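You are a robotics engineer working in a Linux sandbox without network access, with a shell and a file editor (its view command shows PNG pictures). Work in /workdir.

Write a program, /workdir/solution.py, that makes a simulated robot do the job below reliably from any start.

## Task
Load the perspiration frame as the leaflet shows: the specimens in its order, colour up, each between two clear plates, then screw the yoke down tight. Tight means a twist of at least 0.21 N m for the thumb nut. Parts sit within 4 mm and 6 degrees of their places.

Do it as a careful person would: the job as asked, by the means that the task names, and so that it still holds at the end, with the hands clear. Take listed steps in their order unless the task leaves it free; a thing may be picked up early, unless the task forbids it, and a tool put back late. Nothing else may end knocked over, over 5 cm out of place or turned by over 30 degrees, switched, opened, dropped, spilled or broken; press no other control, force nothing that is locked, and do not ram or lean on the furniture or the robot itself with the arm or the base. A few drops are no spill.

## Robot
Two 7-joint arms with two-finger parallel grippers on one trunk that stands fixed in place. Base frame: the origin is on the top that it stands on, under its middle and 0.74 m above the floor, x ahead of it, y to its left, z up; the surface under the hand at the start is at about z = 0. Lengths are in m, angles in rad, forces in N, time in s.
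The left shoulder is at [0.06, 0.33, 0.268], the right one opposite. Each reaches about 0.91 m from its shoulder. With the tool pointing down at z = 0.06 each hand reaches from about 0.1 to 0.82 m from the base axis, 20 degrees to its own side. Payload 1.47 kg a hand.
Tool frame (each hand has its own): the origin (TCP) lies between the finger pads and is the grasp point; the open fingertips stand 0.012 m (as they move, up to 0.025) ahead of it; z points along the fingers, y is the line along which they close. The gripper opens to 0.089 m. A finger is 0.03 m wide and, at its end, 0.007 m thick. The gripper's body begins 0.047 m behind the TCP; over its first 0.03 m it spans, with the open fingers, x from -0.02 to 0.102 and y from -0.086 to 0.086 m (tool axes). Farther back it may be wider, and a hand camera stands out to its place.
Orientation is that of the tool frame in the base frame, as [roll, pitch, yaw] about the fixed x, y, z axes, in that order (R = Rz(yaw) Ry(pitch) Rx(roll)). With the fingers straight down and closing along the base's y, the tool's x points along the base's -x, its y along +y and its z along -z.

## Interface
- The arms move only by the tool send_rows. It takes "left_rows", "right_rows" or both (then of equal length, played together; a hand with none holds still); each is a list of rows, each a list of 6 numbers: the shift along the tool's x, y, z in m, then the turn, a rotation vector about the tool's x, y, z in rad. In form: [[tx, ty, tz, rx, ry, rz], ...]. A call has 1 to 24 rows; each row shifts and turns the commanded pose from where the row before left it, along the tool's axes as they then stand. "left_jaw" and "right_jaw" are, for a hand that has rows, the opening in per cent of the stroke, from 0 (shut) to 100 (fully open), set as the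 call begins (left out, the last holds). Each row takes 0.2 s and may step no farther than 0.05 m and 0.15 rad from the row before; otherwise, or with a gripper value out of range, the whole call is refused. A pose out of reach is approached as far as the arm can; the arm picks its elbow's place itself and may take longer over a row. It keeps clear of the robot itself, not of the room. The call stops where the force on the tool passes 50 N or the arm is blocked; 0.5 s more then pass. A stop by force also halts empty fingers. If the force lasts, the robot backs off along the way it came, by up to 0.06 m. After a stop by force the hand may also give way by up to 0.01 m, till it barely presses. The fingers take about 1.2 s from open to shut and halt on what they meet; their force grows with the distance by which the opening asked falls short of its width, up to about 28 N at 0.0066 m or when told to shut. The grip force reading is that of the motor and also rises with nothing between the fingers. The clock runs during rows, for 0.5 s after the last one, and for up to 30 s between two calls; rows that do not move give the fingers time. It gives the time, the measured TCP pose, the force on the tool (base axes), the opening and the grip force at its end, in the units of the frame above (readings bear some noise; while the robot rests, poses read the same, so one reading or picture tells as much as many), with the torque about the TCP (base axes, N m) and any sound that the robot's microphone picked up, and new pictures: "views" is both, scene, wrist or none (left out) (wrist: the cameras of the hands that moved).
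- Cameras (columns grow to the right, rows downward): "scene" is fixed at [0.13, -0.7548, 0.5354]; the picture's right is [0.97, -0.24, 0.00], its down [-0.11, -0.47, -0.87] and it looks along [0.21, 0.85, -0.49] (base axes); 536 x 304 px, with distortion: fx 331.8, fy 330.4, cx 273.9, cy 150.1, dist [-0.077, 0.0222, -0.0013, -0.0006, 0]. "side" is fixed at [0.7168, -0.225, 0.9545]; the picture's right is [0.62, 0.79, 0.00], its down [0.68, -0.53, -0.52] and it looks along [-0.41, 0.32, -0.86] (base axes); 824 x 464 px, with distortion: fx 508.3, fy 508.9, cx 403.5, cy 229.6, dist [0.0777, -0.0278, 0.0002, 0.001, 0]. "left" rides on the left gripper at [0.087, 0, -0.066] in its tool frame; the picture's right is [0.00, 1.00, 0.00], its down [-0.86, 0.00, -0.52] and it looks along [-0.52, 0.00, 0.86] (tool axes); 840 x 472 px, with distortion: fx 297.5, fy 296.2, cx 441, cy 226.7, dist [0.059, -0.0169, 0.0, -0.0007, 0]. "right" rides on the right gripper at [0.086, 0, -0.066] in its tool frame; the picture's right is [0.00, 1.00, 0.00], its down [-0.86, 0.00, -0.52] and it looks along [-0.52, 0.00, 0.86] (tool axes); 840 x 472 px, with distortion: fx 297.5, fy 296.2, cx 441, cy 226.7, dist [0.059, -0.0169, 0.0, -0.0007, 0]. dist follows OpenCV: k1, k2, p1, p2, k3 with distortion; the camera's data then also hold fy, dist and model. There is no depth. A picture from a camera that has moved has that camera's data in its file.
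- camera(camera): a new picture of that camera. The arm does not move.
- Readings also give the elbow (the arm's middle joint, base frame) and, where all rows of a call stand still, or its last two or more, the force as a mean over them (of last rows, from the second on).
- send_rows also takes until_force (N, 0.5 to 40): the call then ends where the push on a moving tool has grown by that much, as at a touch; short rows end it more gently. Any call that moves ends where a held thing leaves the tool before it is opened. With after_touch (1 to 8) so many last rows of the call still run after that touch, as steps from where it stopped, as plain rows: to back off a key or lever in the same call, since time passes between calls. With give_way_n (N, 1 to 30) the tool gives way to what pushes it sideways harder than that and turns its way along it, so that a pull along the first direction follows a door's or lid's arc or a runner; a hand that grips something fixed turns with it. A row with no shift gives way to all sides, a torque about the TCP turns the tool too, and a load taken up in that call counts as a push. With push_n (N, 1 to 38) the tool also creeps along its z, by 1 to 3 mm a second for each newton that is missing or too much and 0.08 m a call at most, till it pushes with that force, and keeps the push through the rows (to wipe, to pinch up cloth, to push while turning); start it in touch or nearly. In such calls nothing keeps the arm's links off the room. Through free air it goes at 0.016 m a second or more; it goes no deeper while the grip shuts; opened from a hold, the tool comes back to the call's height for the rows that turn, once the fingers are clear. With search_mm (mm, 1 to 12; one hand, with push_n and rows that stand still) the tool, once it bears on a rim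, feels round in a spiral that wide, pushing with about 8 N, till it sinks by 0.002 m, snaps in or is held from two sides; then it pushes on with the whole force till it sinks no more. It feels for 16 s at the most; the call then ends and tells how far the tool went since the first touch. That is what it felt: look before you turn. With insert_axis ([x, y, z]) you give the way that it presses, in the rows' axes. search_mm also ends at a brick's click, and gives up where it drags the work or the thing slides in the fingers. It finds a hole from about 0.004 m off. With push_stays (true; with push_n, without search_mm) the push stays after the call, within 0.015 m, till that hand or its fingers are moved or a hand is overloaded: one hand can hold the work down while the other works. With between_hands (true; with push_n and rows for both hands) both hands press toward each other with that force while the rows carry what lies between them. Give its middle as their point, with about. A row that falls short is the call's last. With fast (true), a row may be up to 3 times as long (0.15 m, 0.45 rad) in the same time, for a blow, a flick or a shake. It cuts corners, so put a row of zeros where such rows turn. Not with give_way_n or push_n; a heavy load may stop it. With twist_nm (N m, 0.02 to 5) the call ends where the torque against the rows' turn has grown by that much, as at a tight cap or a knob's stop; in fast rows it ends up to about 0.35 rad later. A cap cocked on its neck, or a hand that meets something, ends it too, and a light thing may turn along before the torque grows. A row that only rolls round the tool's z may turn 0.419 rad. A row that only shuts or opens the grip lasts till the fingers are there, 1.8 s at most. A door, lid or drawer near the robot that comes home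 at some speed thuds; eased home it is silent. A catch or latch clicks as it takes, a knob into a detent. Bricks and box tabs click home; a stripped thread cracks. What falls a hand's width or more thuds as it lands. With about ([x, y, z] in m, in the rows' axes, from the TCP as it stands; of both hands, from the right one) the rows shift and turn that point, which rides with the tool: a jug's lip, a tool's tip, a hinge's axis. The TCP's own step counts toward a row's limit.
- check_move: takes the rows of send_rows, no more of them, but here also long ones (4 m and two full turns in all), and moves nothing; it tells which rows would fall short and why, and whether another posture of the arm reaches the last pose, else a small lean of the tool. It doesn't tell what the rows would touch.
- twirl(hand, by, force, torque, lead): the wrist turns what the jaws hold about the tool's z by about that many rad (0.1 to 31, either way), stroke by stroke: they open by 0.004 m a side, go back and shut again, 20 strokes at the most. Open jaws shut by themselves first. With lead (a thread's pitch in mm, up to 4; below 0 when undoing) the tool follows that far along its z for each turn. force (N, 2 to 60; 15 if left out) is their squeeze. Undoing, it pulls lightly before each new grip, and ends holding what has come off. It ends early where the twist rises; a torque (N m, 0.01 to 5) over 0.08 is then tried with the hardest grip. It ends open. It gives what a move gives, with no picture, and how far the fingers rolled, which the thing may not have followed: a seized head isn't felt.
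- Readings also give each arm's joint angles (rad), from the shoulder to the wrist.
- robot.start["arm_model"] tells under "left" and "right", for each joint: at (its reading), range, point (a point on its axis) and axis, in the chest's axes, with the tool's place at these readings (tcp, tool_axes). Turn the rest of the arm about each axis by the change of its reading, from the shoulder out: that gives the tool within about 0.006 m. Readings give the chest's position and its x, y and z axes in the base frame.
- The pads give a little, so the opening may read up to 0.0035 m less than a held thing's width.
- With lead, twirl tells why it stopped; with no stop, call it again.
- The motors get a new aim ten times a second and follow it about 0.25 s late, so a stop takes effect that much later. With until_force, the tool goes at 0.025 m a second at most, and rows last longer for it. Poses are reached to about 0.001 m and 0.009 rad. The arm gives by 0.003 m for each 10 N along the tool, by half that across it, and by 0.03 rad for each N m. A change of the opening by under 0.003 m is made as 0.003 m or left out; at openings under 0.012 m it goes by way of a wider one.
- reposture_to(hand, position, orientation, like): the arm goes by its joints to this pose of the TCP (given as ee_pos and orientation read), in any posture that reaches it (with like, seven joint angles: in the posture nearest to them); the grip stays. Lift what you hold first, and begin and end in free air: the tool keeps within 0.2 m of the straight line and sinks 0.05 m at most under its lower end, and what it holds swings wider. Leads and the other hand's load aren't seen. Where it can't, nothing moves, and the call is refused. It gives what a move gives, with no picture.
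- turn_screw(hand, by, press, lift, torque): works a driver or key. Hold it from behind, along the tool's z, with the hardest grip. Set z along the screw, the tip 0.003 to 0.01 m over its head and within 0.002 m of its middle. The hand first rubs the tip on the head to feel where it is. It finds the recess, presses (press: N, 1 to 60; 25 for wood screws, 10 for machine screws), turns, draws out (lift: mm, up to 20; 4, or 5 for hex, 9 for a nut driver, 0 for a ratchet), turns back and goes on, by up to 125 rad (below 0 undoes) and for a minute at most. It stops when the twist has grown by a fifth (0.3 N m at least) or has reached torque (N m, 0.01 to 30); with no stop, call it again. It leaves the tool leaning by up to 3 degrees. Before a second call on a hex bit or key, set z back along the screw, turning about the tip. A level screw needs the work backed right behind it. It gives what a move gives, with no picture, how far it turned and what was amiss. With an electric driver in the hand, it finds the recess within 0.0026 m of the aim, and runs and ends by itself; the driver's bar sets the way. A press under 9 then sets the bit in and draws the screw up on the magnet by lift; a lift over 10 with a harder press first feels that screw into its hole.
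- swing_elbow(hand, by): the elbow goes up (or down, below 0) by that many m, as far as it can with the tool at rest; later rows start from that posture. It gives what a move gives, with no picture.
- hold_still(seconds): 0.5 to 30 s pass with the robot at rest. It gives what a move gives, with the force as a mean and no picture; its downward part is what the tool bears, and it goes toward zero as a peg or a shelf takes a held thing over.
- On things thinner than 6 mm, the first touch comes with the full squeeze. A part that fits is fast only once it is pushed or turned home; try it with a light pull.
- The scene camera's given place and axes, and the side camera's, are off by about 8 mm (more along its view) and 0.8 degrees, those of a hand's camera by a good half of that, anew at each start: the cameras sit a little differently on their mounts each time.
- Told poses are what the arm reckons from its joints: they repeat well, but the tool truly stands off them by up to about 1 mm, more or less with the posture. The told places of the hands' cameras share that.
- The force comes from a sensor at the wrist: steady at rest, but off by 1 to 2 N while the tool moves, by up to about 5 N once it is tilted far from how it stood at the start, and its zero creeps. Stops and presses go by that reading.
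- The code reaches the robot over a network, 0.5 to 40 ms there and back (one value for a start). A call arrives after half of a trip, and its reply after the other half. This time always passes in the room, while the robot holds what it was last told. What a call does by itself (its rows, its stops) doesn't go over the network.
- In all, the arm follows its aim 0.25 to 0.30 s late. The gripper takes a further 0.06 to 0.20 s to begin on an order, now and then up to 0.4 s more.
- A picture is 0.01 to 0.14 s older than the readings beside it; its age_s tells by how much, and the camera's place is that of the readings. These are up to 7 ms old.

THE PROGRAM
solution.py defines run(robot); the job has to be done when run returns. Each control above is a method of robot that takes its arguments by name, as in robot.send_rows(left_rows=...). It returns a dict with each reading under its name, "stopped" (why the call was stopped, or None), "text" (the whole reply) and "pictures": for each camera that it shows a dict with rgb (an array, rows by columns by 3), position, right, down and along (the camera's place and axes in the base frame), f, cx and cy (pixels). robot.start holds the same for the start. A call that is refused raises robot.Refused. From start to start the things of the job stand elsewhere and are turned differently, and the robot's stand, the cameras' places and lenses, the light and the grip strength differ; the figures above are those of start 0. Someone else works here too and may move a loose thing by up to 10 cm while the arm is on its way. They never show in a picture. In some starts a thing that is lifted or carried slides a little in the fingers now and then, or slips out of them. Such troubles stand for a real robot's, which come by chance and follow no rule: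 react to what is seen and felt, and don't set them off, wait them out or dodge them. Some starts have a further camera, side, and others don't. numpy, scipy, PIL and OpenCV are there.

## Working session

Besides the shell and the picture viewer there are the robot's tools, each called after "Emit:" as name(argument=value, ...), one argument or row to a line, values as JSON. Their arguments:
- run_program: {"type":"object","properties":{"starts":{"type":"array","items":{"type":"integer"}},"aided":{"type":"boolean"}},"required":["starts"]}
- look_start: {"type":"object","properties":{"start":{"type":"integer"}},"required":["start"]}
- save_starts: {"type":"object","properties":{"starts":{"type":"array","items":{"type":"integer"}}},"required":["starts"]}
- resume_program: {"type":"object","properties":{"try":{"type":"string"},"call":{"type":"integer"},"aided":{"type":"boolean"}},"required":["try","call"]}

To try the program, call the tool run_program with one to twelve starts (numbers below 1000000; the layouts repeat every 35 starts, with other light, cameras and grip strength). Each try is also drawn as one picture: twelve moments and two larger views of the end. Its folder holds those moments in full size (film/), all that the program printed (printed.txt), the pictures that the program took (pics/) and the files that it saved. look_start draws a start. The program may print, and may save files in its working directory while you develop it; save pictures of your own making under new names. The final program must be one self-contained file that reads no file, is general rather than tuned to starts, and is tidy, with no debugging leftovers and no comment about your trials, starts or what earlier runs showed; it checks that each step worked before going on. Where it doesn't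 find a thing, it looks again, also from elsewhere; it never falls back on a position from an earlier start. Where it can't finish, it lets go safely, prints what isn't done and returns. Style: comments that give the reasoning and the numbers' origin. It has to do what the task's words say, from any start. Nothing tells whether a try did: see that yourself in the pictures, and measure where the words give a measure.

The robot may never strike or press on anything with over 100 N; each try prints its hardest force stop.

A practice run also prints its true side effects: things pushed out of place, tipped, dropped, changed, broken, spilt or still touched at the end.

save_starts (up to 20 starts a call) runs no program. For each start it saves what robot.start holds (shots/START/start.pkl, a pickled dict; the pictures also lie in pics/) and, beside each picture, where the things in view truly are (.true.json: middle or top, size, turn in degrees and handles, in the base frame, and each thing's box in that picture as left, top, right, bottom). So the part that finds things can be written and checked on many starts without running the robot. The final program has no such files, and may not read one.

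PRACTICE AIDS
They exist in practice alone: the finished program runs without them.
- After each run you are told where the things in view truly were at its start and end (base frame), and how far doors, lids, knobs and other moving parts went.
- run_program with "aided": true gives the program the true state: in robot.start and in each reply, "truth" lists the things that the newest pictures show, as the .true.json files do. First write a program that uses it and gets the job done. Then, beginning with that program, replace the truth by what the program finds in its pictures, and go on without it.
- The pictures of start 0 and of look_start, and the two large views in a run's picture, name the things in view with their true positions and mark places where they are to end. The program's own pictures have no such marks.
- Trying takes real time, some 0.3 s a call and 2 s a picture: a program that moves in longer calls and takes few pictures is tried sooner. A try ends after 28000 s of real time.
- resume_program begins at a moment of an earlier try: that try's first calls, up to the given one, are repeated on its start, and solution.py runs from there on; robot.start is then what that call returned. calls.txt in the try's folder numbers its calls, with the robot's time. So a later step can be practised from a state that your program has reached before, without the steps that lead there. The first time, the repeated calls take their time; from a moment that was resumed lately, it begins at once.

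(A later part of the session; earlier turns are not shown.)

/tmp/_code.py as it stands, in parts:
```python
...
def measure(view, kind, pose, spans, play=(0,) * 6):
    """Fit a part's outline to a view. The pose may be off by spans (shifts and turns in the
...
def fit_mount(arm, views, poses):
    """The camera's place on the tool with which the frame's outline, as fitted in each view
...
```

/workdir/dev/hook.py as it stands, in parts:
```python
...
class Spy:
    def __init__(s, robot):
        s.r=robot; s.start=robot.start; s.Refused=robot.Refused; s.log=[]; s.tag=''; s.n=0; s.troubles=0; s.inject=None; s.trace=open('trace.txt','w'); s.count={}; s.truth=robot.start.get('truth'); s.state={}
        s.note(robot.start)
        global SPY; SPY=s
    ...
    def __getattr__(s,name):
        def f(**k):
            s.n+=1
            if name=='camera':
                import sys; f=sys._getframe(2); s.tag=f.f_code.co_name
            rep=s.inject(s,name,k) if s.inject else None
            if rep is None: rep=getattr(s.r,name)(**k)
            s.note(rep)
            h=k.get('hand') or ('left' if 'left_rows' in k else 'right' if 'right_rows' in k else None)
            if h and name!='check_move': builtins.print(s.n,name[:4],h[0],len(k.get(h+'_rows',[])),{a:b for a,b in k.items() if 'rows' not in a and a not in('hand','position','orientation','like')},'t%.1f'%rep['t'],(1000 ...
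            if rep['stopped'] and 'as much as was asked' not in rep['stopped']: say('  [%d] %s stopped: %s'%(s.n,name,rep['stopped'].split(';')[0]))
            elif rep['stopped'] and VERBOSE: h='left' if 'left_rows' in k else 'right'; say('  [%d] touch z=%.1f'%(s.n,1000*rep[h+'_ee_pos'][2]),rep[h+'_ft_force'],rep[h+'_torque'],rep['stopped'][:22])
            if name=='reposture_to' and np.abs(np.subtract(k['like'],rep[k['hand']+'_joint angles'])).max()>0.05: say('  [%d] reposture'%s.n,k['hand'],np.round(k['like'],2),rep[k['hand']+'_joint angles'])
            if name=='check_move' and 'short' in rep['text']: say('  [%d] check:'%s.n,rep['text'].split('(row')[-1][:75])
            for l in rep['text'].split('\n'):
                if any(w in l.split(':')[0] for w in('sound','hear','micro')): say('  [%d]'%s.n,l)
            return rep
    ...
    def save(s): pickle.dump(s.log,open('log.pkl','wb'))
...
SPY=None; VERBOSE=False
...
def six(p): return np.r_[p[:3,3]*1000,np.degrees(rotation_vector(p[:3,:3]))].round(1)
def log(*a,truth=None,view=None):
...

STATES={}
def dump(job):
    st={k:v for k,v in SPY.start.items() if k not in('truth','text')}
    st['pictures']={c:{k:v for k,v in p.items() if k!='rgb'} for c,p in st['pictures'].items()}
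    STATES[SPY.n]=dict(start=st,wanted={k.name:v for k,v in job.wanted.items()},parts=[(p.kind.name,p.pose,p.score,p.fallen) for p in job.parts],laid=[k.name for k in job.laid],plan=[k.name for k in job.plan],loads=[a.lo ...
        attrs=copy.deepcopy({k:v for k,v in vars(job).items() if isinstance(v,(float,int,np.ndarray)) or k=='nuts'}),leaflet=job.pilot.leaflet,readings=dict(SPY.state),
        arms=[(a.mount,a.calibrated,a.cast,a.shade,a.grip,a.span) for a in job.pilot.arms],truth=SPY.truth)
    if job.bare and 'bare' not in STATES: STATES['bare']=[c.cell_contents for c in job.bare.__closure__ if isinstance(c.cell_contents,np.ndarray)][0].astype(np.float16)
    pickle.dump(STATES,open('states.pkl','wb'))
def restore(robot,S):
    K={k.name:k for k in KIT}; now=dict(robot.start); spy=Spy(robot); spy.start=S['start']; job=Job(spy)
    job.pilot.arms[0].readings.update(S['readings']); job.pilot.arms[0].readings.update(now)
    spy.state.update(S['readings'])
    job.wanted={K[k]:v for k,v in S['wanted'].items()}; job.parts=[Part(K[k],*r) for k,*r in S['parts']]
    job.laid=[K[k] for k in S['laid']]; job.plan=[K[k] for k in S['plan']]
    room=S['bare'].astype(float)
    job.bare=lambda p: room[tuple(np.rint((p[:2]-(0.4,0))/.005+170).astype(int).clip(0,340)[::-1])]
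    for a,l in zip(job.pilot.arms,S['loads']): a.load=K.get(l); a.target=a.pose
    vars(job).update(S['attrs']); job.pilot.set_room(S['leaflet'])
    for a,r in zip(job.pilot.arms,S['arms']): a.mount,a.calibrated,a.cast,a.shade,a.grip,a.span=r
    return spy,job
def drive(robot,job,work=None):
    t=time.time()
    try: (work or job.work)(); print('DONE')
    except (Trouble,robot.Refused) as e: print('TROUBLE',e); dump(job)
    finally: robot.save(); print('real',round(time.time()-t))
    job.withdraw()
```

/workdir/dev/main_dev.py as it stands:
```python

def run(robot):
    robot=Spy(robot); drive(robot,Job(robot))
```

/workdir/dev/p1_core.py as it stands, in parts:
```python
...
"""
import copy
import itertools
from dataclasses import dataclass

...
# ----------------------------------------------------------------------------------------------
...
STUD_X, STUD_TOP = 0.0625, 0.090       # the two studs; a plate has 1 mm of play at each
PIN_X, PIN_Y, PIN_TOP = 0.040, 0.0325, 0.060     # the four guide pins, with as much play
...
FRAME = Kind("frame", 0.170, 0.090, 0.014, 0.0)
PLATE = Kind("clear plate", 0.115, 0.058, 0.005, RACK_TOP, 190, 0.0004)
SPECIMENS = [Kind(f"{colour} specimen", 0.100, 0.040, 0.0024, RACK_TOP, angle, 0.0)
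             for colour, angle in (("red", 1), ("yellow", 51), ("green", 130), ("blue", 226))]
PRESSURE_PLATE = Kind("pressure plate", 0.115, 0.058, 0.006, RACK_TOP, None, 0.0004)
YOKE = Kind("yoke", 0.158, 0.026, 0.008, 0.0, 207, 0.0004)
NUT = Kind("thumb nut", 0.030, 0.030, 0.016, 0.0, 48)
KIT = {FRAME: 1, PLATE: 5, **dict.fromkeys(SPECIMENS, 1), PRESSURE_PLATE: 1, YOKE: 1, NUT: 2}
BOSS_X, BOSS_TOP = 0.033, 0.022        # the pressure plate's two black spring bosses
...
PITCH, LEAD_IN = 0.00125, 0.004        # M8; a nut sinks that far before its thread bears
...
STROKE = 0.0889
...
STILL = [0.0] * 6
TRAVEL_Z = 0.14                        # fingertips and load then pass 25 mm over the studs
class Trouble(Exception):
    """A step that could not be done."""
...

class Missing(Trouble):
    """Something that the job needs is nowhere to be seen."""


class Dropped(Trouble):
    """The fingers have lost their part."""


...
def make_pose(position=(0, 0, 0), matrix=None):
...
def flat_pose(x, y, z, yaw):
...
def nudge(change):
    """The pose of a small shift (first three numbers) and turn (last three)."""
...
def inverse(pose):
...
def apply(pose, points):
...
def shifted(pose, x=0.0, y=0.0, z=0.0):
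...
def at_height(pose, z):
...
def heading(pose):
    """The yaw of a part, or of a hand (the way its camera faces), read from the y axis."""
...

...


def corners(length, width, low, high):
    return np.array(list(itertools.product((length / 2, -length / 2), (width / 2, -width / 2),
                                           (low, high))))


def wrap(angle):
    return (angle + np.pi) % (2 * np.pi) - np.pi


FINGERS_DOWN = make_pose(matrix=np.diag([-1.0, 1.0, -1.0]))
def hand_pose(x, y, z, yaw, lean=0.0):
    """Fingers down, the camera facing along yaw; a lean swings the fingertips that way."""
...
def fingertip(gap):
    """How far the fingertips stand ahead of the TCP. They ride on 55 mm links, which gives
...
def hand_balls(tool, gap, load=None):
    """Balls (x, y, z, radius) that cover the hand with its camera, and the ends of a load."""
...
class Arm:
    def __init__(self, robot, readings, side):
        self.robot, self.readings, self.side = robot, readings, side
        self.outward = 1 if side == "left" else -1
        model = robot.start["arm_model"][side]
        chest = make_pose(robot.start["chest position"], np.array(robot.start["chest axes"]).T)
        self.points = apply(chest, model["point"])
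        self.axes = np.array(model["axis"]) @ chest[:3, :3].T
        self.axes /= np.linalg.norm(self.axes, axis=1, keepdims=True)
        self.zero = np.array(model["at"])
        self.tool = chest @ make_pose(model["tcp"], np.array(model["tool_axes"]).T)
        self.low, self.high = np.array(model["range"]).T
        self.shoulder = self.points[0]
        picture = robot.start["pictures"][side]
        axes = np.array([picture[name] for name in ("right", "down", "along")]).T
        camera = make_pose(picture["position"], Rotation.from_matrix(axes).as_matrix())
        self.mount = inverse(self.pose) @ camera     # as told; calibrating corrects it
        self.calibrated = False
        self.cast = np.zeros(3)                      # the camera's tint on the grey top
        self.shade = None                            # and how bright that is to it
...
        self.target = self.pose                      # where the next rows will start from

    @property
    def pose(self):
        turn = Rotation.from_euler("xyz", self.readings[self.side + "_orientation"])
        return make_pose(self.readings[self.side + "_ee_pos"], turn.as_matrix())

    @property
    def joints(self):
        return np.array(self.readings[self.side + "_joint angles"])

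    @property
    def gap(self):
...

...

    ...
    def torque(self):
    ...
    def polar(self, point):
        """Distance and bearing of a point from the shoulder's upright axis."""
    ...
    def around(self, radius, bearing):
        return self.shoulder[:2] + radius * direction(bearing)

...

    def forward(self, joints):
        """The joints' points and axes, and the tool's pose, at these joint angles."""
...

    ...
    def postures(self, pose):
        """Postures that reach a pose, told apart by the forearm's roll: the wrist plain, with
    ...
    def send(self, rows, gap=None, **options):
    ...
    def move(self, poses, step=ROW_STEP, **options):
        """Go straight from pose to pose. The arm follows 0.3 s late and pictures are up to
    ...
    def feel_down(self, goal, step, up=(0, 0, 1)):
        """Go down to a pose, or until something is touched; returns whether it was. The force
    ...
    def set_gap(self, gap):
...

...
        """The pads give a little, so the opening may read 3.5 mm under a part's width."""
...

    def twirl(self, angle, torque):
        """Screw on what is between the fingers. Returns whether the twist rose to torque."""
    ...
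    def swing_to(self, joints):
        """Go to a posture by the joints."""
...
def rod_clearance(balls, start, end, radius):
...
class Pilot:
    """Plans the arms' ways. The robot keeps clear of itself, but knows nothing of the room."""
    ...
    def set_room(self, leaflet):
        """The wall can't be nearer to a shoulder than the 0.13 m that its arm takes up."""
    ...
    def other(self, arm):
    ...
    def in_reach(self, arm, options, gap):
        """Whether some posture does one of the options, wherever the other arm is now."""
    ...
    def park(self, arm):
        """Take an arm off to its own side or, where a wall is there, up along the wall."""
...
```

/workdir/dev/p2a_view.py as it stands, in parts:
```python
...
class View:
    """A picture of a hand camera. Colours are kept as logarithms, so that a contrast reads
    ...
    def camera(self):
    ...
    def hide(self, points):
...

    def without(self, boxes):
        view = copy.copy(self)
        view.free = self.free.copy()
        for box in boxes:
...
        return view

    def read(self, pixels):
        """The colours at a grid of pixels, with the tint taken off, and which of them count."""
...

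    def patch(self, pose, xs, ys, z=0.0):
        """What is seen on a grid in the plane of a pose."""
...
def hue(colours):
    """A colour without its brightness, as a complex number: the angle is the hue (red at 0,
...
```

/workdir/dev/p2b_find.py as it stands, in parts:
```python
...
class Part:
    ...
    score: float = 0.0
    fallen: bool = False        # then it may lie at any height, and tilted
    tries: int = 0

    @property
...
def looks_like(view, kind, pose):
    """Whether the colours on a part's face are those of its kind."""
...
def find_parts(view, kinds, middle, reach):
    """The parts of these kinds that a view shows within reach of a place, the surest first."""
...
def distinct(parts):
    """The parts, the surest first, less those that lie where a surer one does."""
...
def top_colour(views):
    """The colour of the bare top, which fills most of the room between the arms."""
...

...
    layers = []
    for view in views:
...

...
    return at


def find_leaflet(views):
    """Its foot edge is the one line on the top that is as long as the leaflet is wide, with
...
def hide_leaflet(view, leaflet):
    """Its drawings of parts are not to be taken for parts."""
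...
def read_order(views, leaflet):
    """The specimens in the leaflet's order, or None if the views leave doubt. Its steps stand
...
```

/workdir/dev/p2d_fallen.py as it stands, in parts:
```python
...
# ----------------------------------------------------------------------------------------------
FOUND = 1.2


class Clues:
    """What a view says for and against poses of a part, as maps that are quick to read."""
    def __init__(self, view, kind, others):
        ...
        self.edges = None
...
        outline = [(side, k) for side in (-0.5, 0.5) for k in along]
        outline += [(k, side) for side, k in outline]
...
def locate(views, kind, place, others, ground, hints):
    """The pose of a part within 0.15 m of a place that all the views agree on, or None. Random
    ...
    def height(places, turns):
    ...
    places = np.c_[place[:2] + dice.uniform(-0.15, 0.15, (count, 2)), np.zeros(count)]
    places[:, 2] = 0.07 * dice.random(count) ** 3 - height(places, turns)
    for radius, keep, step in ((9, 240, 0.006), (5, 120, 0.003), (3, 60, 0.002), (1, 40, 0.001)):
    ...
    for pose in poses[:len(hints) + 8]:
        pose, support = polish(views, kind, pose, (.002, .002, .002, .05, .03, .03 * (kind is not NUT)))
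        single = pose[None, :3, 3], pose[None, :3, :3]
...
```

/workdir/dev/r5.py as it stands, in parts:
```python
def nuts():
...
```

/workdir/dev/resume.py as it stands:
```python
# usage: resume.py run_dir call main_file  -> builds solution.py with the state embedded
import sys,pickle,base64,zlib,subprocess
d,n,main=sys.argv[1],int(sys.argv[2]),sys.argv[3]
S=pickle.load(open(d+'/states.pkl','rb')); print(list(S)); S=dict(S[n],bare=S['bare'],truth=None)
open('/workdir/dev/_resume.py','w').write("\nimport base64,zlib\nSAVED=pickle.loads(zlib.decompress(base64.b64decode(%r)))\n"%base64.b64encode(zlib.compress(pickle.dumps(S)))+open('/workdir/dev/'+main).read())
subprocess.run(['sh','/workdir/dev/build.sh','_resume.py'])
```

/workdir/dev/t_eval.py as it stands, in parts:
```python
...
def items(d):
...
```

View /workdir/view/a.png

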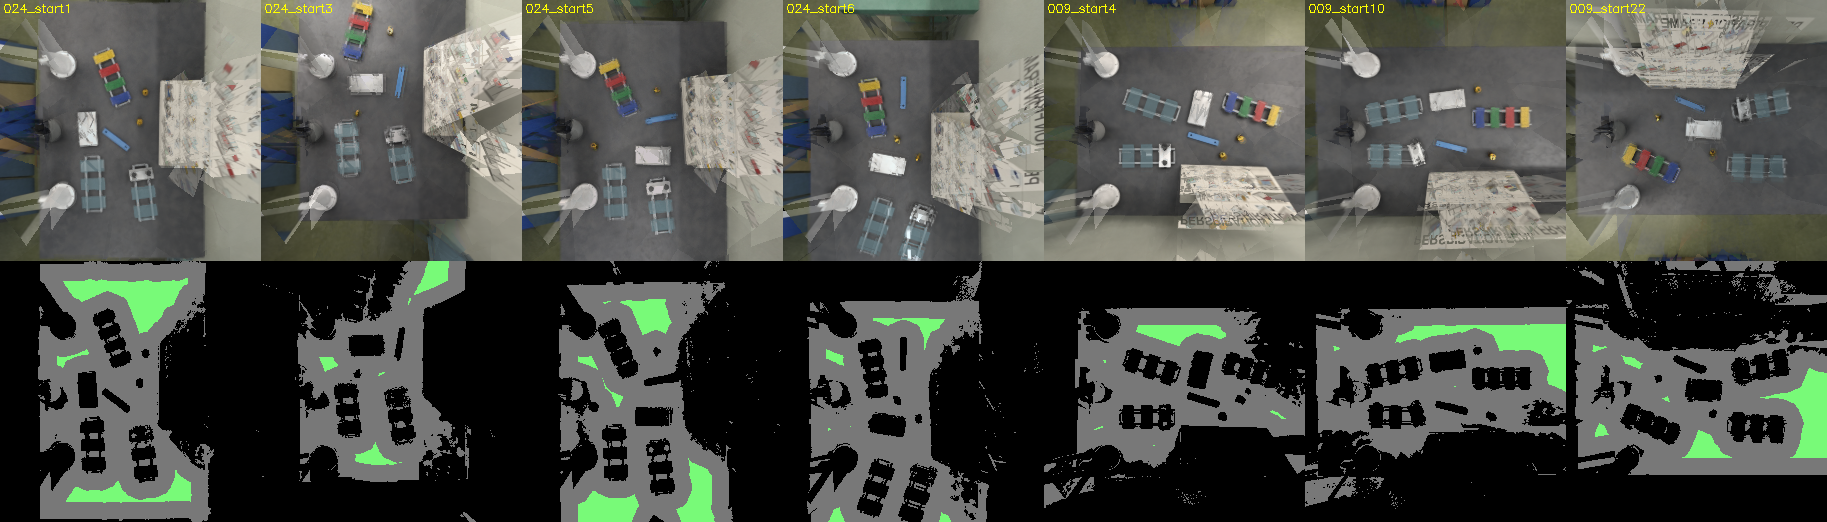

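```bash
cd /workdir; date; cp -r dev /tmp/dev_bak_3
python3 - <<'E'
import re
def sub(path,old,new,cnt=1):
    s=open(path).read(); assert s.count(old)>=1,(path,old); assert cnt!=1 or s.count(old)==1,(path,old,s.count(old)); open(path,'w').write(s.replace(old,new))
P='dev/p1_core.py'
sub(P,'''RACK_TOP = 0.012                       # rails on which plates and specimens wait
''','''RACK_TOP, RACK_WIDTH = 0.012, 0.078    # rails on which plates and specimens wait
''')
sub(P,'''def wrap(angle):''','''def direction(angle):
    return np.array([np.cos(angle), np.sin(angle)])


def corners(length, width, low, high):
    return np.array(list(itertools.product((length / 2, -length / 2), (width / 2, -width / 2),
                                           (low, high))))


def wrap(angle):''')
sub(P,"radius * np.array([np.cos(bearing), np.sin(bearing)])","radius * direction(bearing)")
sub(P,'''    def forward(self, joints):''','''    def with_eye_at(self, eye, yaw, lean):
        """The pose of the hand that has its camera at a place."""
        tool = hand_pose(0, 0, 0, yaw, lean)
        return shifted(tool, *(eye - (tool @ self.mount)[:3, 3]))

    def forward(self, joints):''')
sub(P,'''        self.load = None                             # the kind of part in the fingers
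''','''        self.load = None                             # the kind of part in the fingers,
        self.grip = None                             # its pose in the tool's axes,
        self.span = None                             # and how wide it is between them
''')
sub(P,'''    def holds(self, kind):
        """The pads give a little, so the opening may read 3.5 mm under a part's width."""
        return -0.0045 < self.gap - kind.width < 0.002
''','''    def holds(self):
        """The pads give a little, so the opening may read 3.5 mm under a part's width."""
        return self.gap > self.span - 0.0045
''')
P='dev/p2b_find.py'
sub(P,'''    def covers(self, point, margin=0.0):
        x, y, _ = np.abs(apply(inverse(self.pose), point))
        return x < self.kind.length / 2 + margin and y < self.kind.width / 2 + margin
''','''    @property
    def box(self):
        top = BOSS_TOP if self.kind is PRESSURE_PLATE else self.kind.thickness
        return apply(self.pose, corners(self.kind.length + 0.004, self.kind.width + 0.004,
                                        0, top + 0.002))

    def covers(self, points, margin=0.0):
        within = np.abs(apply(inverse(self.pose), points))[..., :2]
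        return (within < np.array([self.kind.length, self.kind.width]) / 2 + margin).all(-1)
''')
sub(P,'''def find_leaflet(views):''','''def bare_room(views):
    """A function that tells how far the top is bare all round a place, by most of the views."""
    cell, steps = 0.005, np.arange(-170, 171) * 0.005
    layers = []
    for view in views:
        colours, free = view.patch(flat_pose(0.4, 0, 0, 0), steps, steps)
        odd = (np.abs(hue(colours)) > 0.1) | (np.abs(colours.mean(-1) - view.arm.shade) > 0.38)
        layers.append(np.ma.array(odd, mask=~free))
    bare = np.ma.stack(layers).mean(0).filled(1) < 0.6
    room = cell * cv2.distanceTransform(bare.astype(np.uint8), cv2.DIST_L2, 5)

    def at(place):
        column, row = np.rint((place[:2] - (0.4, 0)) / cell + 170).astype(int).clip(0, 340)
        return room[row, column]
    return at


def find_leaflet(views):''')
P='dev/p2d_fallen.py'
sub(P,'''def corners(length, width, low, high):
    return np.array(list(itertools.product((length / 2, -length / 2), (width / 2, -width / 2),
                                           (low, high))))


''','')
sub(P,"        along = np.linspace(-0.4, 0.4, 6)\n","        along = np.linspace(-0.4, 0.4, 6) * (0.4 if kind is NUT else 1)     # four short tangents\n")
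sub(P,"0.06 * dice.random(count) ** 3","0.07 * dice.random(count) ** 3")
sub(P,"(.002, .002, .002, .05, .03, .03))","(.002, .002, .002, .05, .03, .03 * (kind is not NUT)))")
E
cat > dev/p3_job.py <<'E'


# ----------------------------------------------------------------------------------------------
# The job
# ----------------------------------------------------------------------------------------------
NEAR, FAR = 0.22, 0.70       # the ring round a shoulder that an upright hand reaches with ease
SURE = 0.55                  # this share of an outline on edges is a fit; chance gives a third
SPARE_GAP = 0.014            # leaves a finger 7 mm to the part and more to its neighbours
SQUEEZE = 0.008              # over the 6.6 mm that give the full grip
SNUG, TIGHT = 0.05, 0.32     # N m: a nut that just bears, and half as much again as is asked
STROKE_TURNS = [flat_pose(0, 0, 0, -turn) for turn in (1.3, 2.6)]     # one stroke of the wrist


def nut_turns(x):
    """Headings for the hand at a stud, first those that put the camera over the frame."""
    return [turn + np.pi * (x < 0) for turn in (0, 0.5, -0.5, 1.0, -1.0, 1.5, -1.5)]


def pinch(part, turn, along=0.0, roll=0.0, pitch=0.0):
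    """The tool's pose for a pinch across a part, by default square to it and at its middle.
    The fingertips come just under a thin part on its rails, and stay clear of the top and of
    what a part will be set on."""
    kind = part.kind
    tips = {PLATE: -0.0005, PRESSURE_PLATE: 0.0, YOKE: 0.001, NUT: 0.005}.get(kind, -0.001)
    tips -= abs(np.sin(roll)) * kind.width / 2 + abs(np.sin(pitch)) * 0.01
    tips = max(tips, 0.0005 - part.place[2])
    return (part.pose @ nudge((along, 0, 0, roll, pitch, 0))
            @ flat_pose(0, 0, tips + fingertip(kind.width), turn) @ FINGERS_DOWN)


def drawn_back(tool, distance):
    return tool @ make_pose((0, 0, -distance))


def way_down(tool):
    """The poses by which the hand comes to a pinch: from above, and at last along its axis."""
    return [at_height(drawn_back(tool, 0.03), max(TRAVEL_Z, tool[2, 3] + 0.07)),
            drawn_back(tool, 0.03), tool]


class Job:
    def __init__(self, robot):
        self.robot, self.pilot = robot, Pilot(robot)
        self.wanted = dict(KIT)     # how many of each kind are still lying about
        self.parts = []             # those of them whose place is known
        self.bare = None            # tells how far the top is bare round a place
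        self.frame = None           # the frame's pose
        self.confirmed = False      # whether that was just checked from above
        self.plan = []              # the kinds that go into it, from the bottom up
        self.laid = []              # those that are in it
        self.nuts = {}              # for each stud with a nut on it, the angle screwed so far
        self.tight = False

    def level(self, count):
        """The height of the stack's first so many parts."""
        return FRAME.thickness + sum(BOSS_TOP if kind is PRESSURE_PLATE else kind.thickness
                                     for kind in self.laid[:count])

    @property
    def stack(self):
        return self.level(len(self.laid))

    @property
    def deck(self):
        """The height of the topmost plate's face."""
        plates = [n for n, kind in enumerate(self.laid) if kind in (PLATE, PRESSURE_PLATE)]
        return self.level(plates[-1]) + self.laid[plates[-1]].thickness if plates else self.level(0)

    def load_boxes(self, frame):
        """The corners of what is in the frame."""
        boxes = [corners(PLATE.length + 0.002, PLATE.width + 0.002, FRAME.thickness, self.deck)]
        if YOKE in self.laid:
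            boxes.append(corners(YOKE.length, YOKE.width + 0.002, self.stack - YOKE.thickness,
                                 self.stack))
        boxes += [corners(NUT.length, NUT.width, self.stack, STUD_TOP + NUT.thickness) + (x, 0, 0)
                  for x in self.nuts]
        return [apply(frame, box) for box in boxes]

    def ground(self, points, parts=()):
        """The height of what is known to lie under some points."""
        heights = np.zeros(points.shape[:-1])
        for part, top in [(Part(FRAME, self.frame), FRAME.thickness),
                          (Part(PLATE, self.frame), self.deck),
                          *((part, part.place[2] + part.kind.thickness) for part in parts)]:
            heights = np.maximum(heights, top * part.covers(points, -0.001))
        return heights

    # ---- looking

    def look(self, arm):
        return View(arm, self.robot.camera(camera=arm.side)["pictures"][arm.side])

    def look_around(self, x, y):
        """Four pictures all round from each hand. Until the wall is known the elbows stay
        upright, and only the last joint turns."""
        arms = sorted(self.pilot.arms, key=lambda arm: arm.outward * arm.pose[1, 3])
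        views = []
        for arm in arms:
            self.pilot.run(arm, [at_height(arm.pose, 0.38)], gap=STROKE)
            joints = arm.postures(hand_pose(x, arm.outward * y, 0.38, np.pi))[0]
            for angle in np.copysign(1, arm.joints[6]) * np.array([2.4, 0.8, -0.8, -2.4]):
                joints[6] = angle
                arm.swing_to(joints)
                views.append(self.look(arm))
        return views

    def views_of(self, arm, point, height=0.27):
        """Views of a place from three sides, each from 0.09 m off or as near to that as the
        arm gets with ease. The hand leans so that the place shows clear of the fingers."""
        for side in heading(arm.pose) + np.array([0, 2.1, -2.1]):
            options = []
            for z, change in itertools.product((height, 0.38), (0, 0.5, -0.5)):
                radius, bearing = arm.polar(point[:2] - 0.09 * direction(side + change))
                eye = np.r_[arm.around(np.clip(radius, 0.22, 0.6), bearing), z]
                x, y = (point - eye)[:2]
                lean = np.arctan2(np.hypot(x, y), z) - 0.4
                options.append([arm.with_eye_at(eye, np.arctan2(y, x), min(lean, 0.45))])
            try:
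                self.go(arm, options, STROKE)
            except NoWay:
                continue
            view = self.look(arm)
            hide_leaflet(view, self.pilot.leaflet)
            yield view

    def handiest(self, point):
        return min(self.pilot.arms, key=lambda arm: self.strain(arm, point) + 0.5 * (
            not arm.calibrated) + np.linalg.norm(arm.pose[:3, 3] - point))

    def note(self, view, middle, reach):
        """Bring the list of parts up to date with a view."""
        hide_leaflet(view, self.pilot.leaflet)
        for box in self.load_boxes(self.frame) if self.laid else []:
            view.hide(box)
        seen = find_parts(view, [kind for kind in KIT if self.wanted[kind]], middle, reach)
        for part in seen:       # a look from far aside counts for less
            part.score -= np.hypot(*(part.place - view.camera[:3, 3])[:2])
        for part in self.parts:
            part.score -= 0.01  # and so does an older one
        self.parts = distinct(self.parts + [part for part in seen if self.frame is None
                                            or not Part(FRAME, self.frame).covers(part.place)])

    def known(self, kind):
        parts = [part for part in self.parts if part.kind is kind]
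        return [part for part in parts if part.fallen] or parts[:self.wanted[kind]]

    def hunt(self, kind, near=None):
        """Look over the top from one place after another, until a part of a kind is known."""
        places = [np.array([x, y, 0]) for x in (0.3, 0.55, 0.75) for y in (0, 0.3, -0.3, 0.6, -0.6)]
        places = [p for p in places if apply(inverse(self.pilot.leaflet), p)[0] < 0.1]
        if near is not None:
            places = [near] + sorted(places, key=lambda p: np.linalg.norm(p - near))
        for place in places:
            if self.known(kind):
                break
            log('  NOTE hunt', kind.name, place)  #DBG
            for view in itertools.islice(self.views_of(self.handiest(place), place, 0.35), 1):
                self.note(view, place, 0.4)
        if not self.known(kind):
            raise Missing(f"no {kind.name} is to be seen")

    def survey(self):
        """Find the leaflet, the frame and the parts. Returns the specimens' order."""
        views = []
        for x, y in ((0.40, 0.27), (0.48, 0.20), (0.34, 0.30)):
            views += self.look_around(x, y)
            for arm in self.pilot.arms:
                grey = top_colour([view for view in views if view.arm is arm])
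                arm.cast, arm.shade = arm.cast + grey - grey.mean(), grey.mean()
            leaflet = find_leaflet(views)
            if leaflet is not None:
                break
        else:
            raise Missing("the leaflet is not to be seen")
        self.pilot.set_room(leaflet)
        self.bare = bare_room(views)
        for view in views:
            self.note(view, view.camera[:3, 3] - 0.12 * view.tool[:3, 0], 0.48)
        log('survey', leaflet[:2, 3], [(k.name, len(self.known(k))) for k in KIT if len(self.known(k)) < KIT[k]])  #DBG
        self.hunt(FRAME)
        self.frame, self.wanted[FRAME] = self.known(FRAME)[0].pose, 0
        self.parts = [part for part in self.parts if part.kind is not FRAME]
        return self.read_leaflet()

    def read_leaflet(self):
        """Face the page from the front, leaning so that it lies clear of the fingers."""
        leaflet, views = self.pilot.leaflet, []
        for before, aside, z, lean in ((0.06, -0.05, 0.36, 0.45), (0.0, -0.08, 0.34, 0.3),
                                       (0.06, 0.05, 0.38, 0.6), (0.12, 0.0, 0.36, 0.3)):
            options = [[leaflet @ hand_pose(-before, aside, z, turn, lean)]
                       for turn in (0, 0.3, -0.3)]
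            for arm in sorted(self.pilot.arms,
                              key=lambda arm: abs(arm.polar(options[0][0][:3, 3])[0] - 0.5)):
                try:
                    self.go(arm, options)
                except NoWay:
                    continue
                views.append(self.look(arm))
                order = read_order(views, leaflet)
                if order:
                    return order
                break
        raise Missing("the leaflet's order can't be read")

    def frames_in(self, view):
        """What may be the frame: it can have been moved by 0.1 m since it was last seen."""
        return [part.pose for part in find_parts(view, [FRAME], self.frame[:3, 3], 0.24)
                if np.linalg.norm(part.place - self.frame[:3, 3]) < 0.13]

    def calibrate(self, arm):
        """Find where the camera truly sits on the tool, from views of the frame with the hand
        turned far apart. The camera stands over the frame, so that no side of it shows."""
        for _ in range(3):
            views, poses = [], []
            bearing = arm.polar(self.frame[:3, 3])[1]
            sweep = np.copysign(1, wrap(heading(arm.pose) - bearing))
            for turn, z, lean, back in ((1.3, 0.27, -0.3, 0), (2.5, 0.21, -0.38, 0),
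                                        (3.8, 0.23, -0.1, 0.07), (5.0, 0.25, -0.2, 0.03)):
                yaws = bearing + sweep * turn + np.array([0, 0.4, -0.4, 0.8, -0.8])
                eyes = [np.r_[self.frame[:2, 3] - back * direction(yaw), z] for yaw in yaws]
                try:
                    self.go(arm, [[arm.with_eye_at(*way, lean)] for way in zip(eyes, yaws)], STROKE)
                except NoWay:
                    continue
                view = self.look(arm)
                for guess in self.frames_in(view)[:1] or [self.frame]:
                    for box in self.load_boxes(guess) if self.laid else []:
                        view.hide(box)
                    pose, support = measure(view, FRAME, guess, (.007, .007, .006, 0, 0, .05),
                                            (0, 0, 0, .015, .015, 0))
                    log('  calib', support, six(pose))  #DBG
                    if support > SURE:
                        views.append(view)
                        poses.append(pose)
                        self.frame = flat_pose(*pose[:2, 3], 0, heading(pose)
                                               + np.pi * (pose[:3, 0] @ self.frame[:3, 0] < 0))
            if len(views) >= 3:
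                mount, frame, misfit = fit_mount(arm, views, poses)
                log('calibrated', arm.side, misfit, six(inverse(arm.mount) @ mount), six(frame))  #DBG
                if misfit < 1.2:
                    arm.mount, arm.calibrated = mount, True
                    self.set_frame(frame)
                    return
        raise Trouble(f"the {arm.side} camera can't be calibrated")

    def set_frame(self, pose):
        """The frame looks the same from both ends; its studs keep their names."""
        self.frame = pose @ flat_pose(0, 0, 0, np.pi * (pose[:3, 0] @ self.frame[:3, 0] < 0))

    def check_frame(self, view, guess=None, reach=0.006):
        """Measure the frame anew. Returns whether it is about where it is thought to be. Its
        height is left a little free, for the arm's own error."""
        guess = at_height(self.frame if guess is None else guess, 0)
        view = view.without(self.load_boxes(guess))
        frame, support = measure(view, FRAME, guess, (reach, reach, 0, 0, 0, 7 * reach),
                                 (0, 0, .002, 0, 0, 0))
        log('  frame', round(support, 2), six(inverse(self.frame) @ frame)[[0, 1, 2, 5]], truth=(FRAME, frame))  #DBG
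        if support > SURE:
            self.set_frame(frame)
        return support > SURE

    def find_frame(self):
        """Look for the frame from above, with an empty hand."""
        for view in self.views_of(self.handiest(self.frame[:3, 3]), self.frame[:3, 3], 0.3):
            for guess in [self.frame] + self.frames_in(view):
                if self.check_frame(view, guess, 0.015):
                    self.confirmed = True
                    return
        raise Trouble("the frame is not to be seen")

    def find_fallen(self, kind, place, hints=()):
        """Find a part that may lie anyhow round a place, and put it first on the list."""
        views = list(self.views_of(self.handiest(place), place))
        others = [part.box for part in self.parts if part.kind is kind]
        hints = list(hints)
        if np.linalg.norm((place - self.frame[:3, 3])[:2]) < 0.25:
            any(self.check_frame(view) for view in views)
            seats = [(0, 0, self.stack)]
            if kind is NUT:
                seats = [(x, 0, STUD_TOP - LEAD_IN) for x in (STUD_X, -STUD_X) if x not in self.nuts]
            hints += [self.frame @ make_pose(seat) for seat in seats]
        if kind is PLATE and self.laid:
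            others += self.load_boxes(self.frame)
        elif kind is NUT:
            others += self.load_boxes(self.frame)[2:]
        elif kind is PRESSURE_PLATE:
            others.append(Part(FRAME, self.frame).box)
        part = locate(views, kind, place, others, self.ground, hints) if views else None
        log('  RECOVER', kind.name, part and (round(part.score, 2), six(inverse(self.frame) @ part.pose)[:3], np.degrees(np.arcsin(part.pose[2, :2])).round()), truth=part and (kind, part.pose)); dump(self)  #DBG
        if part is None or part.score < FOUND:
            for view in views:
                self.note(view, place, 0.35)
            return None
        self.parts.insert(0, part)
        return part

    # ---- moving

    def go(self, arm, options, gap=None):
        self.pilot.park(self.pilot.other(arm))
        return self.pilot.go(arm, options, gap)

    def strain(self, arm, point):
        """How awkward a place is for an arm; 0 in its easy ring."""
        radius = arm.polar(point)[0]
        crossing = self.pilot.other(arm).polar(point)[0] < 0.25
        return ((radius < NEAR) + 10 * max(0, NEAR - radius) + 100 * max(0, radius - FAR)
                + 1.5 * crossing)

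    def elbow_room(self, tool, gap):
        """How far the hand keeps from the frame's studs and pins."""
        balls = hand_balls(inverse(self.frame) @ tool, gap)
        posts = [(x, 0, STUD_TOP) for x in (STUD_X, -STUD_X)]
        posts += itertools.product((PIN_X, -PIN_X), (PIN_Y, -PIN_Y), [PIN_TOP])
        return min(rod_clearance(balls, (x, y, 0), (x, y, z), 0.004) for x, y, z in posts)

    def lift(self, arm, z=TRAVEL_Z):
        """Straight up; slowly where a part may rub on the frame's posts."""
        if np.linalg.norm((arm.pose - self.frame)[:2, 3]) < FRAME.length and arm.load:
            arm.move([at_height(arm.target, max(z, arm.pose[2, 3]))], step=0.005, until_force=12)
        self.pilot.run(arm, [shifted(arm.target, z=0.02 * (arm.pose[2, 3] < z - 0.02)),
                             at_height(arm.target, max(z, arm.pose[2, 3]))])

    def let_go(self, arm, kind):
        arm.load = None
        arm.set_gap(kind.width + SPARE_GAP)
        self.lift(arm)

    # ---- picking up

    def holds_for(self, part, dice):
        """Ways to pinch a part (the arguments of pinch), the best first. One that has fallen is
        pinched wherever both fingers get a bite of it. The hand then needn't follow its tilt
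        all the way, since the pads hold at 30 degrees to its sides."""
        kind, gap = part.kind, part.kind.width + SPARE_GAP
        turns = np.arange(8) * np.pi / 4 if kind is NUT else (0, np.pi)
        if not part.fallen:
            room = [min(0.01, self.elbow_room(pinch(part, turn), gap)) for turn in turns]
            return [(turn,) for turn, left in zip(turns, room) if left > max(room) - 0.003]
        roll, pitch = np.arcsin(part.pose[2, 1]), -np.arcsin(part.pose[2, 0])
        shares = lambda angle: (0, 0.35, 0.7, 1) if abs(angle) > 0.09 and kind is not NUT else (0,)
        others = [other for other in self.parts if other is not part]
        tips = corners(0.03, kind.width + 0.004, 0, 0), corners(0.03, kind.width + 0.014, 0, 0)
        ranked = []
        for hold in itertools.product(turns, (0,) if kind is NUT else (0, .014, -.014, .03, -.03),
                                      [-roll * k for k in shares(roll) if abs(roll * k) < 0.55],
                                      [-pitch * k for k in shares(pitch)]):
            tool = pinch(part, *hold)
            ends = apply(drawn_back(tool, -fingertip(kind.width)), np.vstack(tips))
            sunk = max(0, (self.ground(ends, others) - ends[:, 2]).max())
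            balls = hand_balls(shifted(tool, z=sunk), gap)[:5]
            room = min(self.elbow_room(shifted(tool, z=sunk), gap),
                       (balls[:, 2] - balls[:, 3] - self.ground(balls[:, :3])).min())
            merit = (min(kind.thickness - sunk, 0.003) / 0.003 + min(room, 0.006) / 0.004
                     - 10 * abs(hold[1]) - abs(hold[2]) - 0.3 * abs(hold[3])
                     - 0.5 * (1 + tool[2, 2]) + dice.normal(0, 0.15 * min(part.tries, 2)))
            ranked.append((merit, hold))
        ranked.sort(key=lambda entry: -entry[0])
        log('  holds', [(round(m, 2), np.round(h, 3).tolist()) for m, h in ranked[:3]])  #DBG
        return [hold for merit, hold in ranked[:6] if merit > ranked[0][0] - 0.5]

    def approach(self, kind, x, dice):
        """Bring the handiest arm over the handiest part of a kind, if possible in a posture
        that serves at the frame as well. Returns the arm, the part and the way to pinch it."""
        def effort(choice):
            arm, part = choice
            return (self.strain(arm, part.place) + self.strain(arm, self.frame[:3, 3])
                    + 0.3 * abs(arm.polar(part.place)[0] - 0.45) + 0.3 * (not arm.calibrated)
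                    + 0.2 * (arm.polar(arm.pose[:3, 3])[1] * arm.outward > 0.85))

        gap = kind.width + SPARE_GAP
        for arm, part in sorted(itertools.product(self.pilot.arms, self.known(kind)), key=effort):
            holds = self.holds_for(part, dice)
            picks = [way_down(pinch(part, *hold)) for hold in holds]
            if not self.pilot.in_reach(arm, picks, gap):
                continue
            if not arm.calibrated:
                self.calibrate(arm)
            seat = self.frame @ make_pose((x, 0, self.stack))
            ends = [pinch(Part(kind, seat), turn) for turn in (0, np.pi)]
            whole = [pick + [pick[0], at_height(end, TRAVEL_Z), end]
                     for pick in picks for end in ends]
            for options in (picks,) if part.fallen else (whole, picks):
                try:
                    index = self.go(arm, options, gap)
                    return arm, part, holds[index * len(picks) // len(options)]
                except NoWay:
                    continue
        return None, None, None

    def size_up(self, arm, part, reach):
        """Measure a part that lies under the hand. Returns whether it is still there."""
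        view = self.look(arm)
        turn = 0 if part.kind is NUT else 10 * reach
        pose, support = measure(view, part.kind, part.pose, (reach, reach, 0.7 * reach, 0, 0, turn),
                                (0, 0, 0, 0.02, 0.02, 0))
        log('  size', part.kind.name, round(support, 2), six(inverse(part.pose) @ pose), truth=(part.kind, pose))  #DBG
        if support > SURE and looks_like(view, part.kind, pose):
            level = part.kind.rest if pose[2, 3] > part.kind.rest / 2 else 0.0
            part.pose = flat_pose(*pose[:2, 3], level, heading(pose))
            part.fallen = level != part.kind.rest
            return True
        return False

    def pick(self, arm, part, hold):
        """Pinch a part from just above and lift it. Returns whether the fingers have it. The
        fingertips reach down as they close, so where they may have to graze what a fallen part
        lies on, that is felt for first."""
        kind, tool = part.kind, pinch(part, *hold)
        closing, up = fingertip(kind.width) - fingertip(kind.width + SPARE_GAP), -tool[:3, 2]
        self.pilot.run(arm, [drawn_back(tool, 0.024)])
        touched = arm.feel_down(tool, 0.004, up)
        if part.fallen:
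            # Amid the stack there is nothing to touch, and the next plate is only 2.4 mm lower.
            amid = Part(PLATE, self.frame).covers(part.place) and kind not in SPECIMENS
            touched = touched or arm.feel_down(drawn_back(tool, -closing - 0.002 * (not amid)),
                                               0.001, up)
            arm.move([drawn_back(arm.target, closing - 0.0005 * touched)])
        short = (arm.pose - tool)[:3, 3] @ up
        log('  low', touched, six(inverse(tool) @ arm.pose))  #DBG
        if short < (0.012 if part.fallen else 0.003):
            grip = inverse(arm.pose) @ part.pose
            roll = abs(grip[1, 2])
            arm.span = kind.width * np.sqrt(1 - roll ** 2)
            arm.set_gap(arm.span - SQUEEZE)
            if arm.holds() and arm.gap < kind.width + 0.002:
                arm.load, arm.grip = kind, grip
                if roll < 0.09 and abs(grip[0, 2]) < 0.09:      # the pads have squared it
                    arm.grip = make_pose(grip[:3, 3] * (1, 0, 1), FINGERS_DOWN[:3, :3])
                self.lift(arm, TRAVEL_Z + kind.length / 2 * np.hypot(*part.pose[2, :2]))
                if arm.holds():
                    return True
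        log('  pick failed', arm.gap)  #DBG
        self.let_go(arm, kind)
        return False

    def fetch(self, kind, x):
        """Pick up a part, square and near its middle. Returns the arm that holds it."""
        last, dice, tries = None, np.random.default_rng(len(self.laid)), 0
        for _ in range(10):
            self.hunt(kind, last)
            for part in self.known(kind):
                part.tries = tries
            arm, part, hold = self.approach(kind, x, dice)
            if arm is None:
                last = self.draw_near(self.known(kind)[0])
                continue
            self.parts.remove(part)
            last = part.place
            # It may be moved at any time, so it is measured from above and again from close by.
            there = part.fallen or self.size_up(arm, part, 0.018)
            if there:
                self.pilot.run(arm, way_down(pinch(part, *hold))[:2])
                there = part.fallen or self.size_up(arm, part, 0.005)
            if not there:
                self.lift(arm)
                self.look_again(part)
            elif not self.pick(arm, part, hold):
                tries += 1
                self.find_fallen(kind, last, [part.pose])
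            elif arm.grip[2, 2] == -1 and abs(arm.grip[0, 3]) < 0.017:     # the pins leave 20 mm
                return arm
            else:
                last = self.set_aside(arm)
        raise Trouble(f"a {kind.name} can't be picked up")

    def look_again(self, part):
        """Look for a part that isn't as it was last seen: it was moved, or knocked askew."""
        log('  NOTE look again', part.kind.name)  #DBG
        for view in itertools.islice(self.views_of(self.handiest(part.place), part.place, 0.33), 1):
            self.note(view, part.place, 0.3)
        near = [other for other in self.parts if other.kind is part.kind
                and np.linalg.norm(other.place - part.place) < 0.015]
        self.parts = [other for other in self.parts if other not in near]
        if near or len(self.known(part.kind)) < self.wanted[part.kind]:
            self.find_fallen(part.kind, part.place, [other.pose for other in near + [part]])

    def free_room(self, place):
        """How far it is from a place to the nearest thing on the top."""
        things = [part for part in self.parts] + [Part(FRAME, self.frame)]
        gaps = [np.linalg.norm(np.maximum(0, np.abs(apply(inverse(thing.pose), np.r_[place[:2], 0])[:2])
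                                          - (thing.kind.length / 2, thing.kind.width / 2)))
                for thing in things]
        return min(self.bare(place), *gaps)

    def set_aside(self, arm):
        """Put a held part down on the bare top, where it comes to lie flat, and find it again
        there. Returns the place."""
        kind, here = arm.load, arm.pose[:3, 3]
        spots = [np.r_[arm.around(radius, bearing), 0] for radius in np.arange(0.26, 0.66, 0.025)
                 for bearing in arm.outward * np.arange(-1.2, 1.3, 0.06)]
        spots.sort(key=lambda spot: np.linalg.norm(spot - here) + self.strain(arm, spot)
                   - 20 * min(self.free_room(spot), kind.length / 2 + 0.035))
        spots = [spots[0]] + [spot for spot in spots if np.linalg.norm(spot - spots[0]) > 0.1][:1]
        tools = [hand_pose(*spot[:2], fingertip(kind.width) - 0.002, heading(arm.pose) + turn)
                 for spot in spots for turn in (0, 1.0, -1.0, 2.0, -2.0)]
        tool = tools[self.go(arm, [[at_height(tool, 0.19), tool] for tool in tools])]
        lowest = Part(kind, tool @ arm.grip).box[:, 2].min()
        self.pilot.run(arm, [shifted(tool, z=0.025 - min(lowest, 0))])
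        arm.feel_down(tool, 0.002)
        pose = arm.pose @ arm.grip
        log('  NOTE set aside', six(pose)[:3], arm.pose[2, 3])  #DBG
        arm.load = None
        arm.set_gap(kind.width + 2 * SPARE_GAP)
        self.lift(arm)
        self.find_fallen(kind, pose[:3, 3], [flat_pose(*pose[:2, 3], 0, heading(pose))])
        return pose[:3, 3]

    def draw_near(self, part):
        raise Trouble(f"no {part.kind.name} is in reach")

    # ---- setting down

    def measure_load(self, view):
        """Measure a part in the fingers, and hide it from the view. Edges behind it can pass
        for its own, so it is taken to have slid only if that fits clearly better."""
        arm, kind = view.arm, view.arm.load
        turn = 0 if kind is NUT else 0.01
        pose, support = measure(view, kind, view.tool @ arm.grip, (.003, 0, 0, 0, 0, 0),
                                (0, .001, .0007, .005, .005, turn))
        slid, better = measure(view, kind, view.tool @ arm.grip, (.012, 0, .004, 0, 20 * turn, 0),
                               (0, .002, 0, .01, .02, 2 * turn))
        log('  aim', round(support, 2), six(inverse(view.tool @ arm.grip) @ pose), round(better, 2), six(inverse(view.tool @ arm.grip) @ slid), truth=(kind, slid if better > support + 0.15 else pose))  #DBG
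        if better > support + 0.15:
            pose, support = slid, better
        view.hide(apply(pose, corners(kind.length + 0.004, kind.width + 0.004, 0,
                                      kind.thickness + 0.002)))
        if support > 0.8 * SURE:
            arm.grip = inverse(view.tool) @ pose

    def over_frame(self, arm, x):
        """Carry a part over its place. It and the frame are measured in one picture there, so
        that what is left of the camera's error cancels. Returns its seat, in the frame's axes."""
        if arm.load is NUT:     # with the camera over the frame, and room to turn the wrist
            seats = [flat_pose(x, 0, STUD_TOP, turn) for turn in nut_turns(x)]
            plans = [(seat, stroke) for stroke in (STROKE_TURNS, []) for seat in seats]
        else:
            plans = [(flat_pose(x, 0, self.stack, turn), []) for turn in (0, np.pi)]
        hover = STUD_TOP + (0.02 if arm.load is NUT else 0.012)
        options = [[self.frame @ pose @ inverse(arm.grip)
                    for pose in [at_height(seat, hover), seat] + [seat @ t for t in stroke]]
                   for seat, stroke in plans]
        seat = plans[self.go(arm, options)][0]
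        if not arm.holds():
            raise Dropped(f"the {arm.load.name} is no longer in the fingers")
        view = self.look(arm)
        self.measure_load(view)
        if not (self.check_frame(view) or self.confirmed):
            raise Trouble("the frame isn't where it was")
        return seat

    def ease_down(self, arm, seat, rims):
        """Lower a held part onto its seat; returns whether it got there. Past the rims (the
        tops of studs and pins) it goes in steps of 1.2 mm, which build up 4 N at the most, and
        the force is read at rest, where it is good to 0.3 N. The posts' tapered tips push the
        part the way it has to go. Arm and camera together may err by 4 mm in height."""
        line, z, floor, stopped = seat, STUD_TOP + 0.004, seat[2, 3], None
        tool = lambda: self.frame @ at_height(line, z) @ inverse(arm.grip)
        self.pilot.run(arm, [tool()], step=0.01)
        rest = arm.force, arm.torque
        for _ in range(70):
            ahead = [z - rim - 0.002 for rim in (*rims, floor + 0.002) if z > rim - 0.005]
            step = np.clip(min(ahead, default=0), 0.0012, 0.006)
            push, twist = ((self.frame @ seat)[:3, :3].T @ (now - then)
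                           for now, then in zip((arm.force, arm.torque), rest))
            aside = np.array([push[0], push[1], twist[2] / STUD_X])
            size, borne = np.linalg.norm(aside), push[2] > 1.5 or bool(stopped)
            if size > 1 or borne: log('    z %.1f' % (1000 * z), push, twist, six(inverse(seat) @ line)[[0, 1, 5]])  #DBG
            if borne and z < floor + 0.005 and (size < push[2] or stopped or z < floor - 0.002):
                return True
            if size > max(1.0, 0.5 * push[2]):
                shift = 0.0005 * aside / size
                line = line @ flat_pose(*shift[:2], 0, shift[2] / STUD_X)
                z -= 0 if borne or size > 2.5 else 0.0012
            elif borne:         # square on top of a post; the torque tells on which side
                away = (np.sign(twist[1]), 0) if z > PIN_TOP + 0.005 else (0, -np.sign(twist[0]))
                line, z = line @ make_pose((*0.0008 * np.array(away), 0)), z + 0.0024
            else:
                z -= step
            if z < floor - 0.007 or np.linalg.norm((line - seat)[:2, 3]) > 0.0035:
                break
            stopped = arm.move([tool()], until_force=12)
        log('  NOTE not seated', z - floor, six(inverse(seat) @ line))  #DBG
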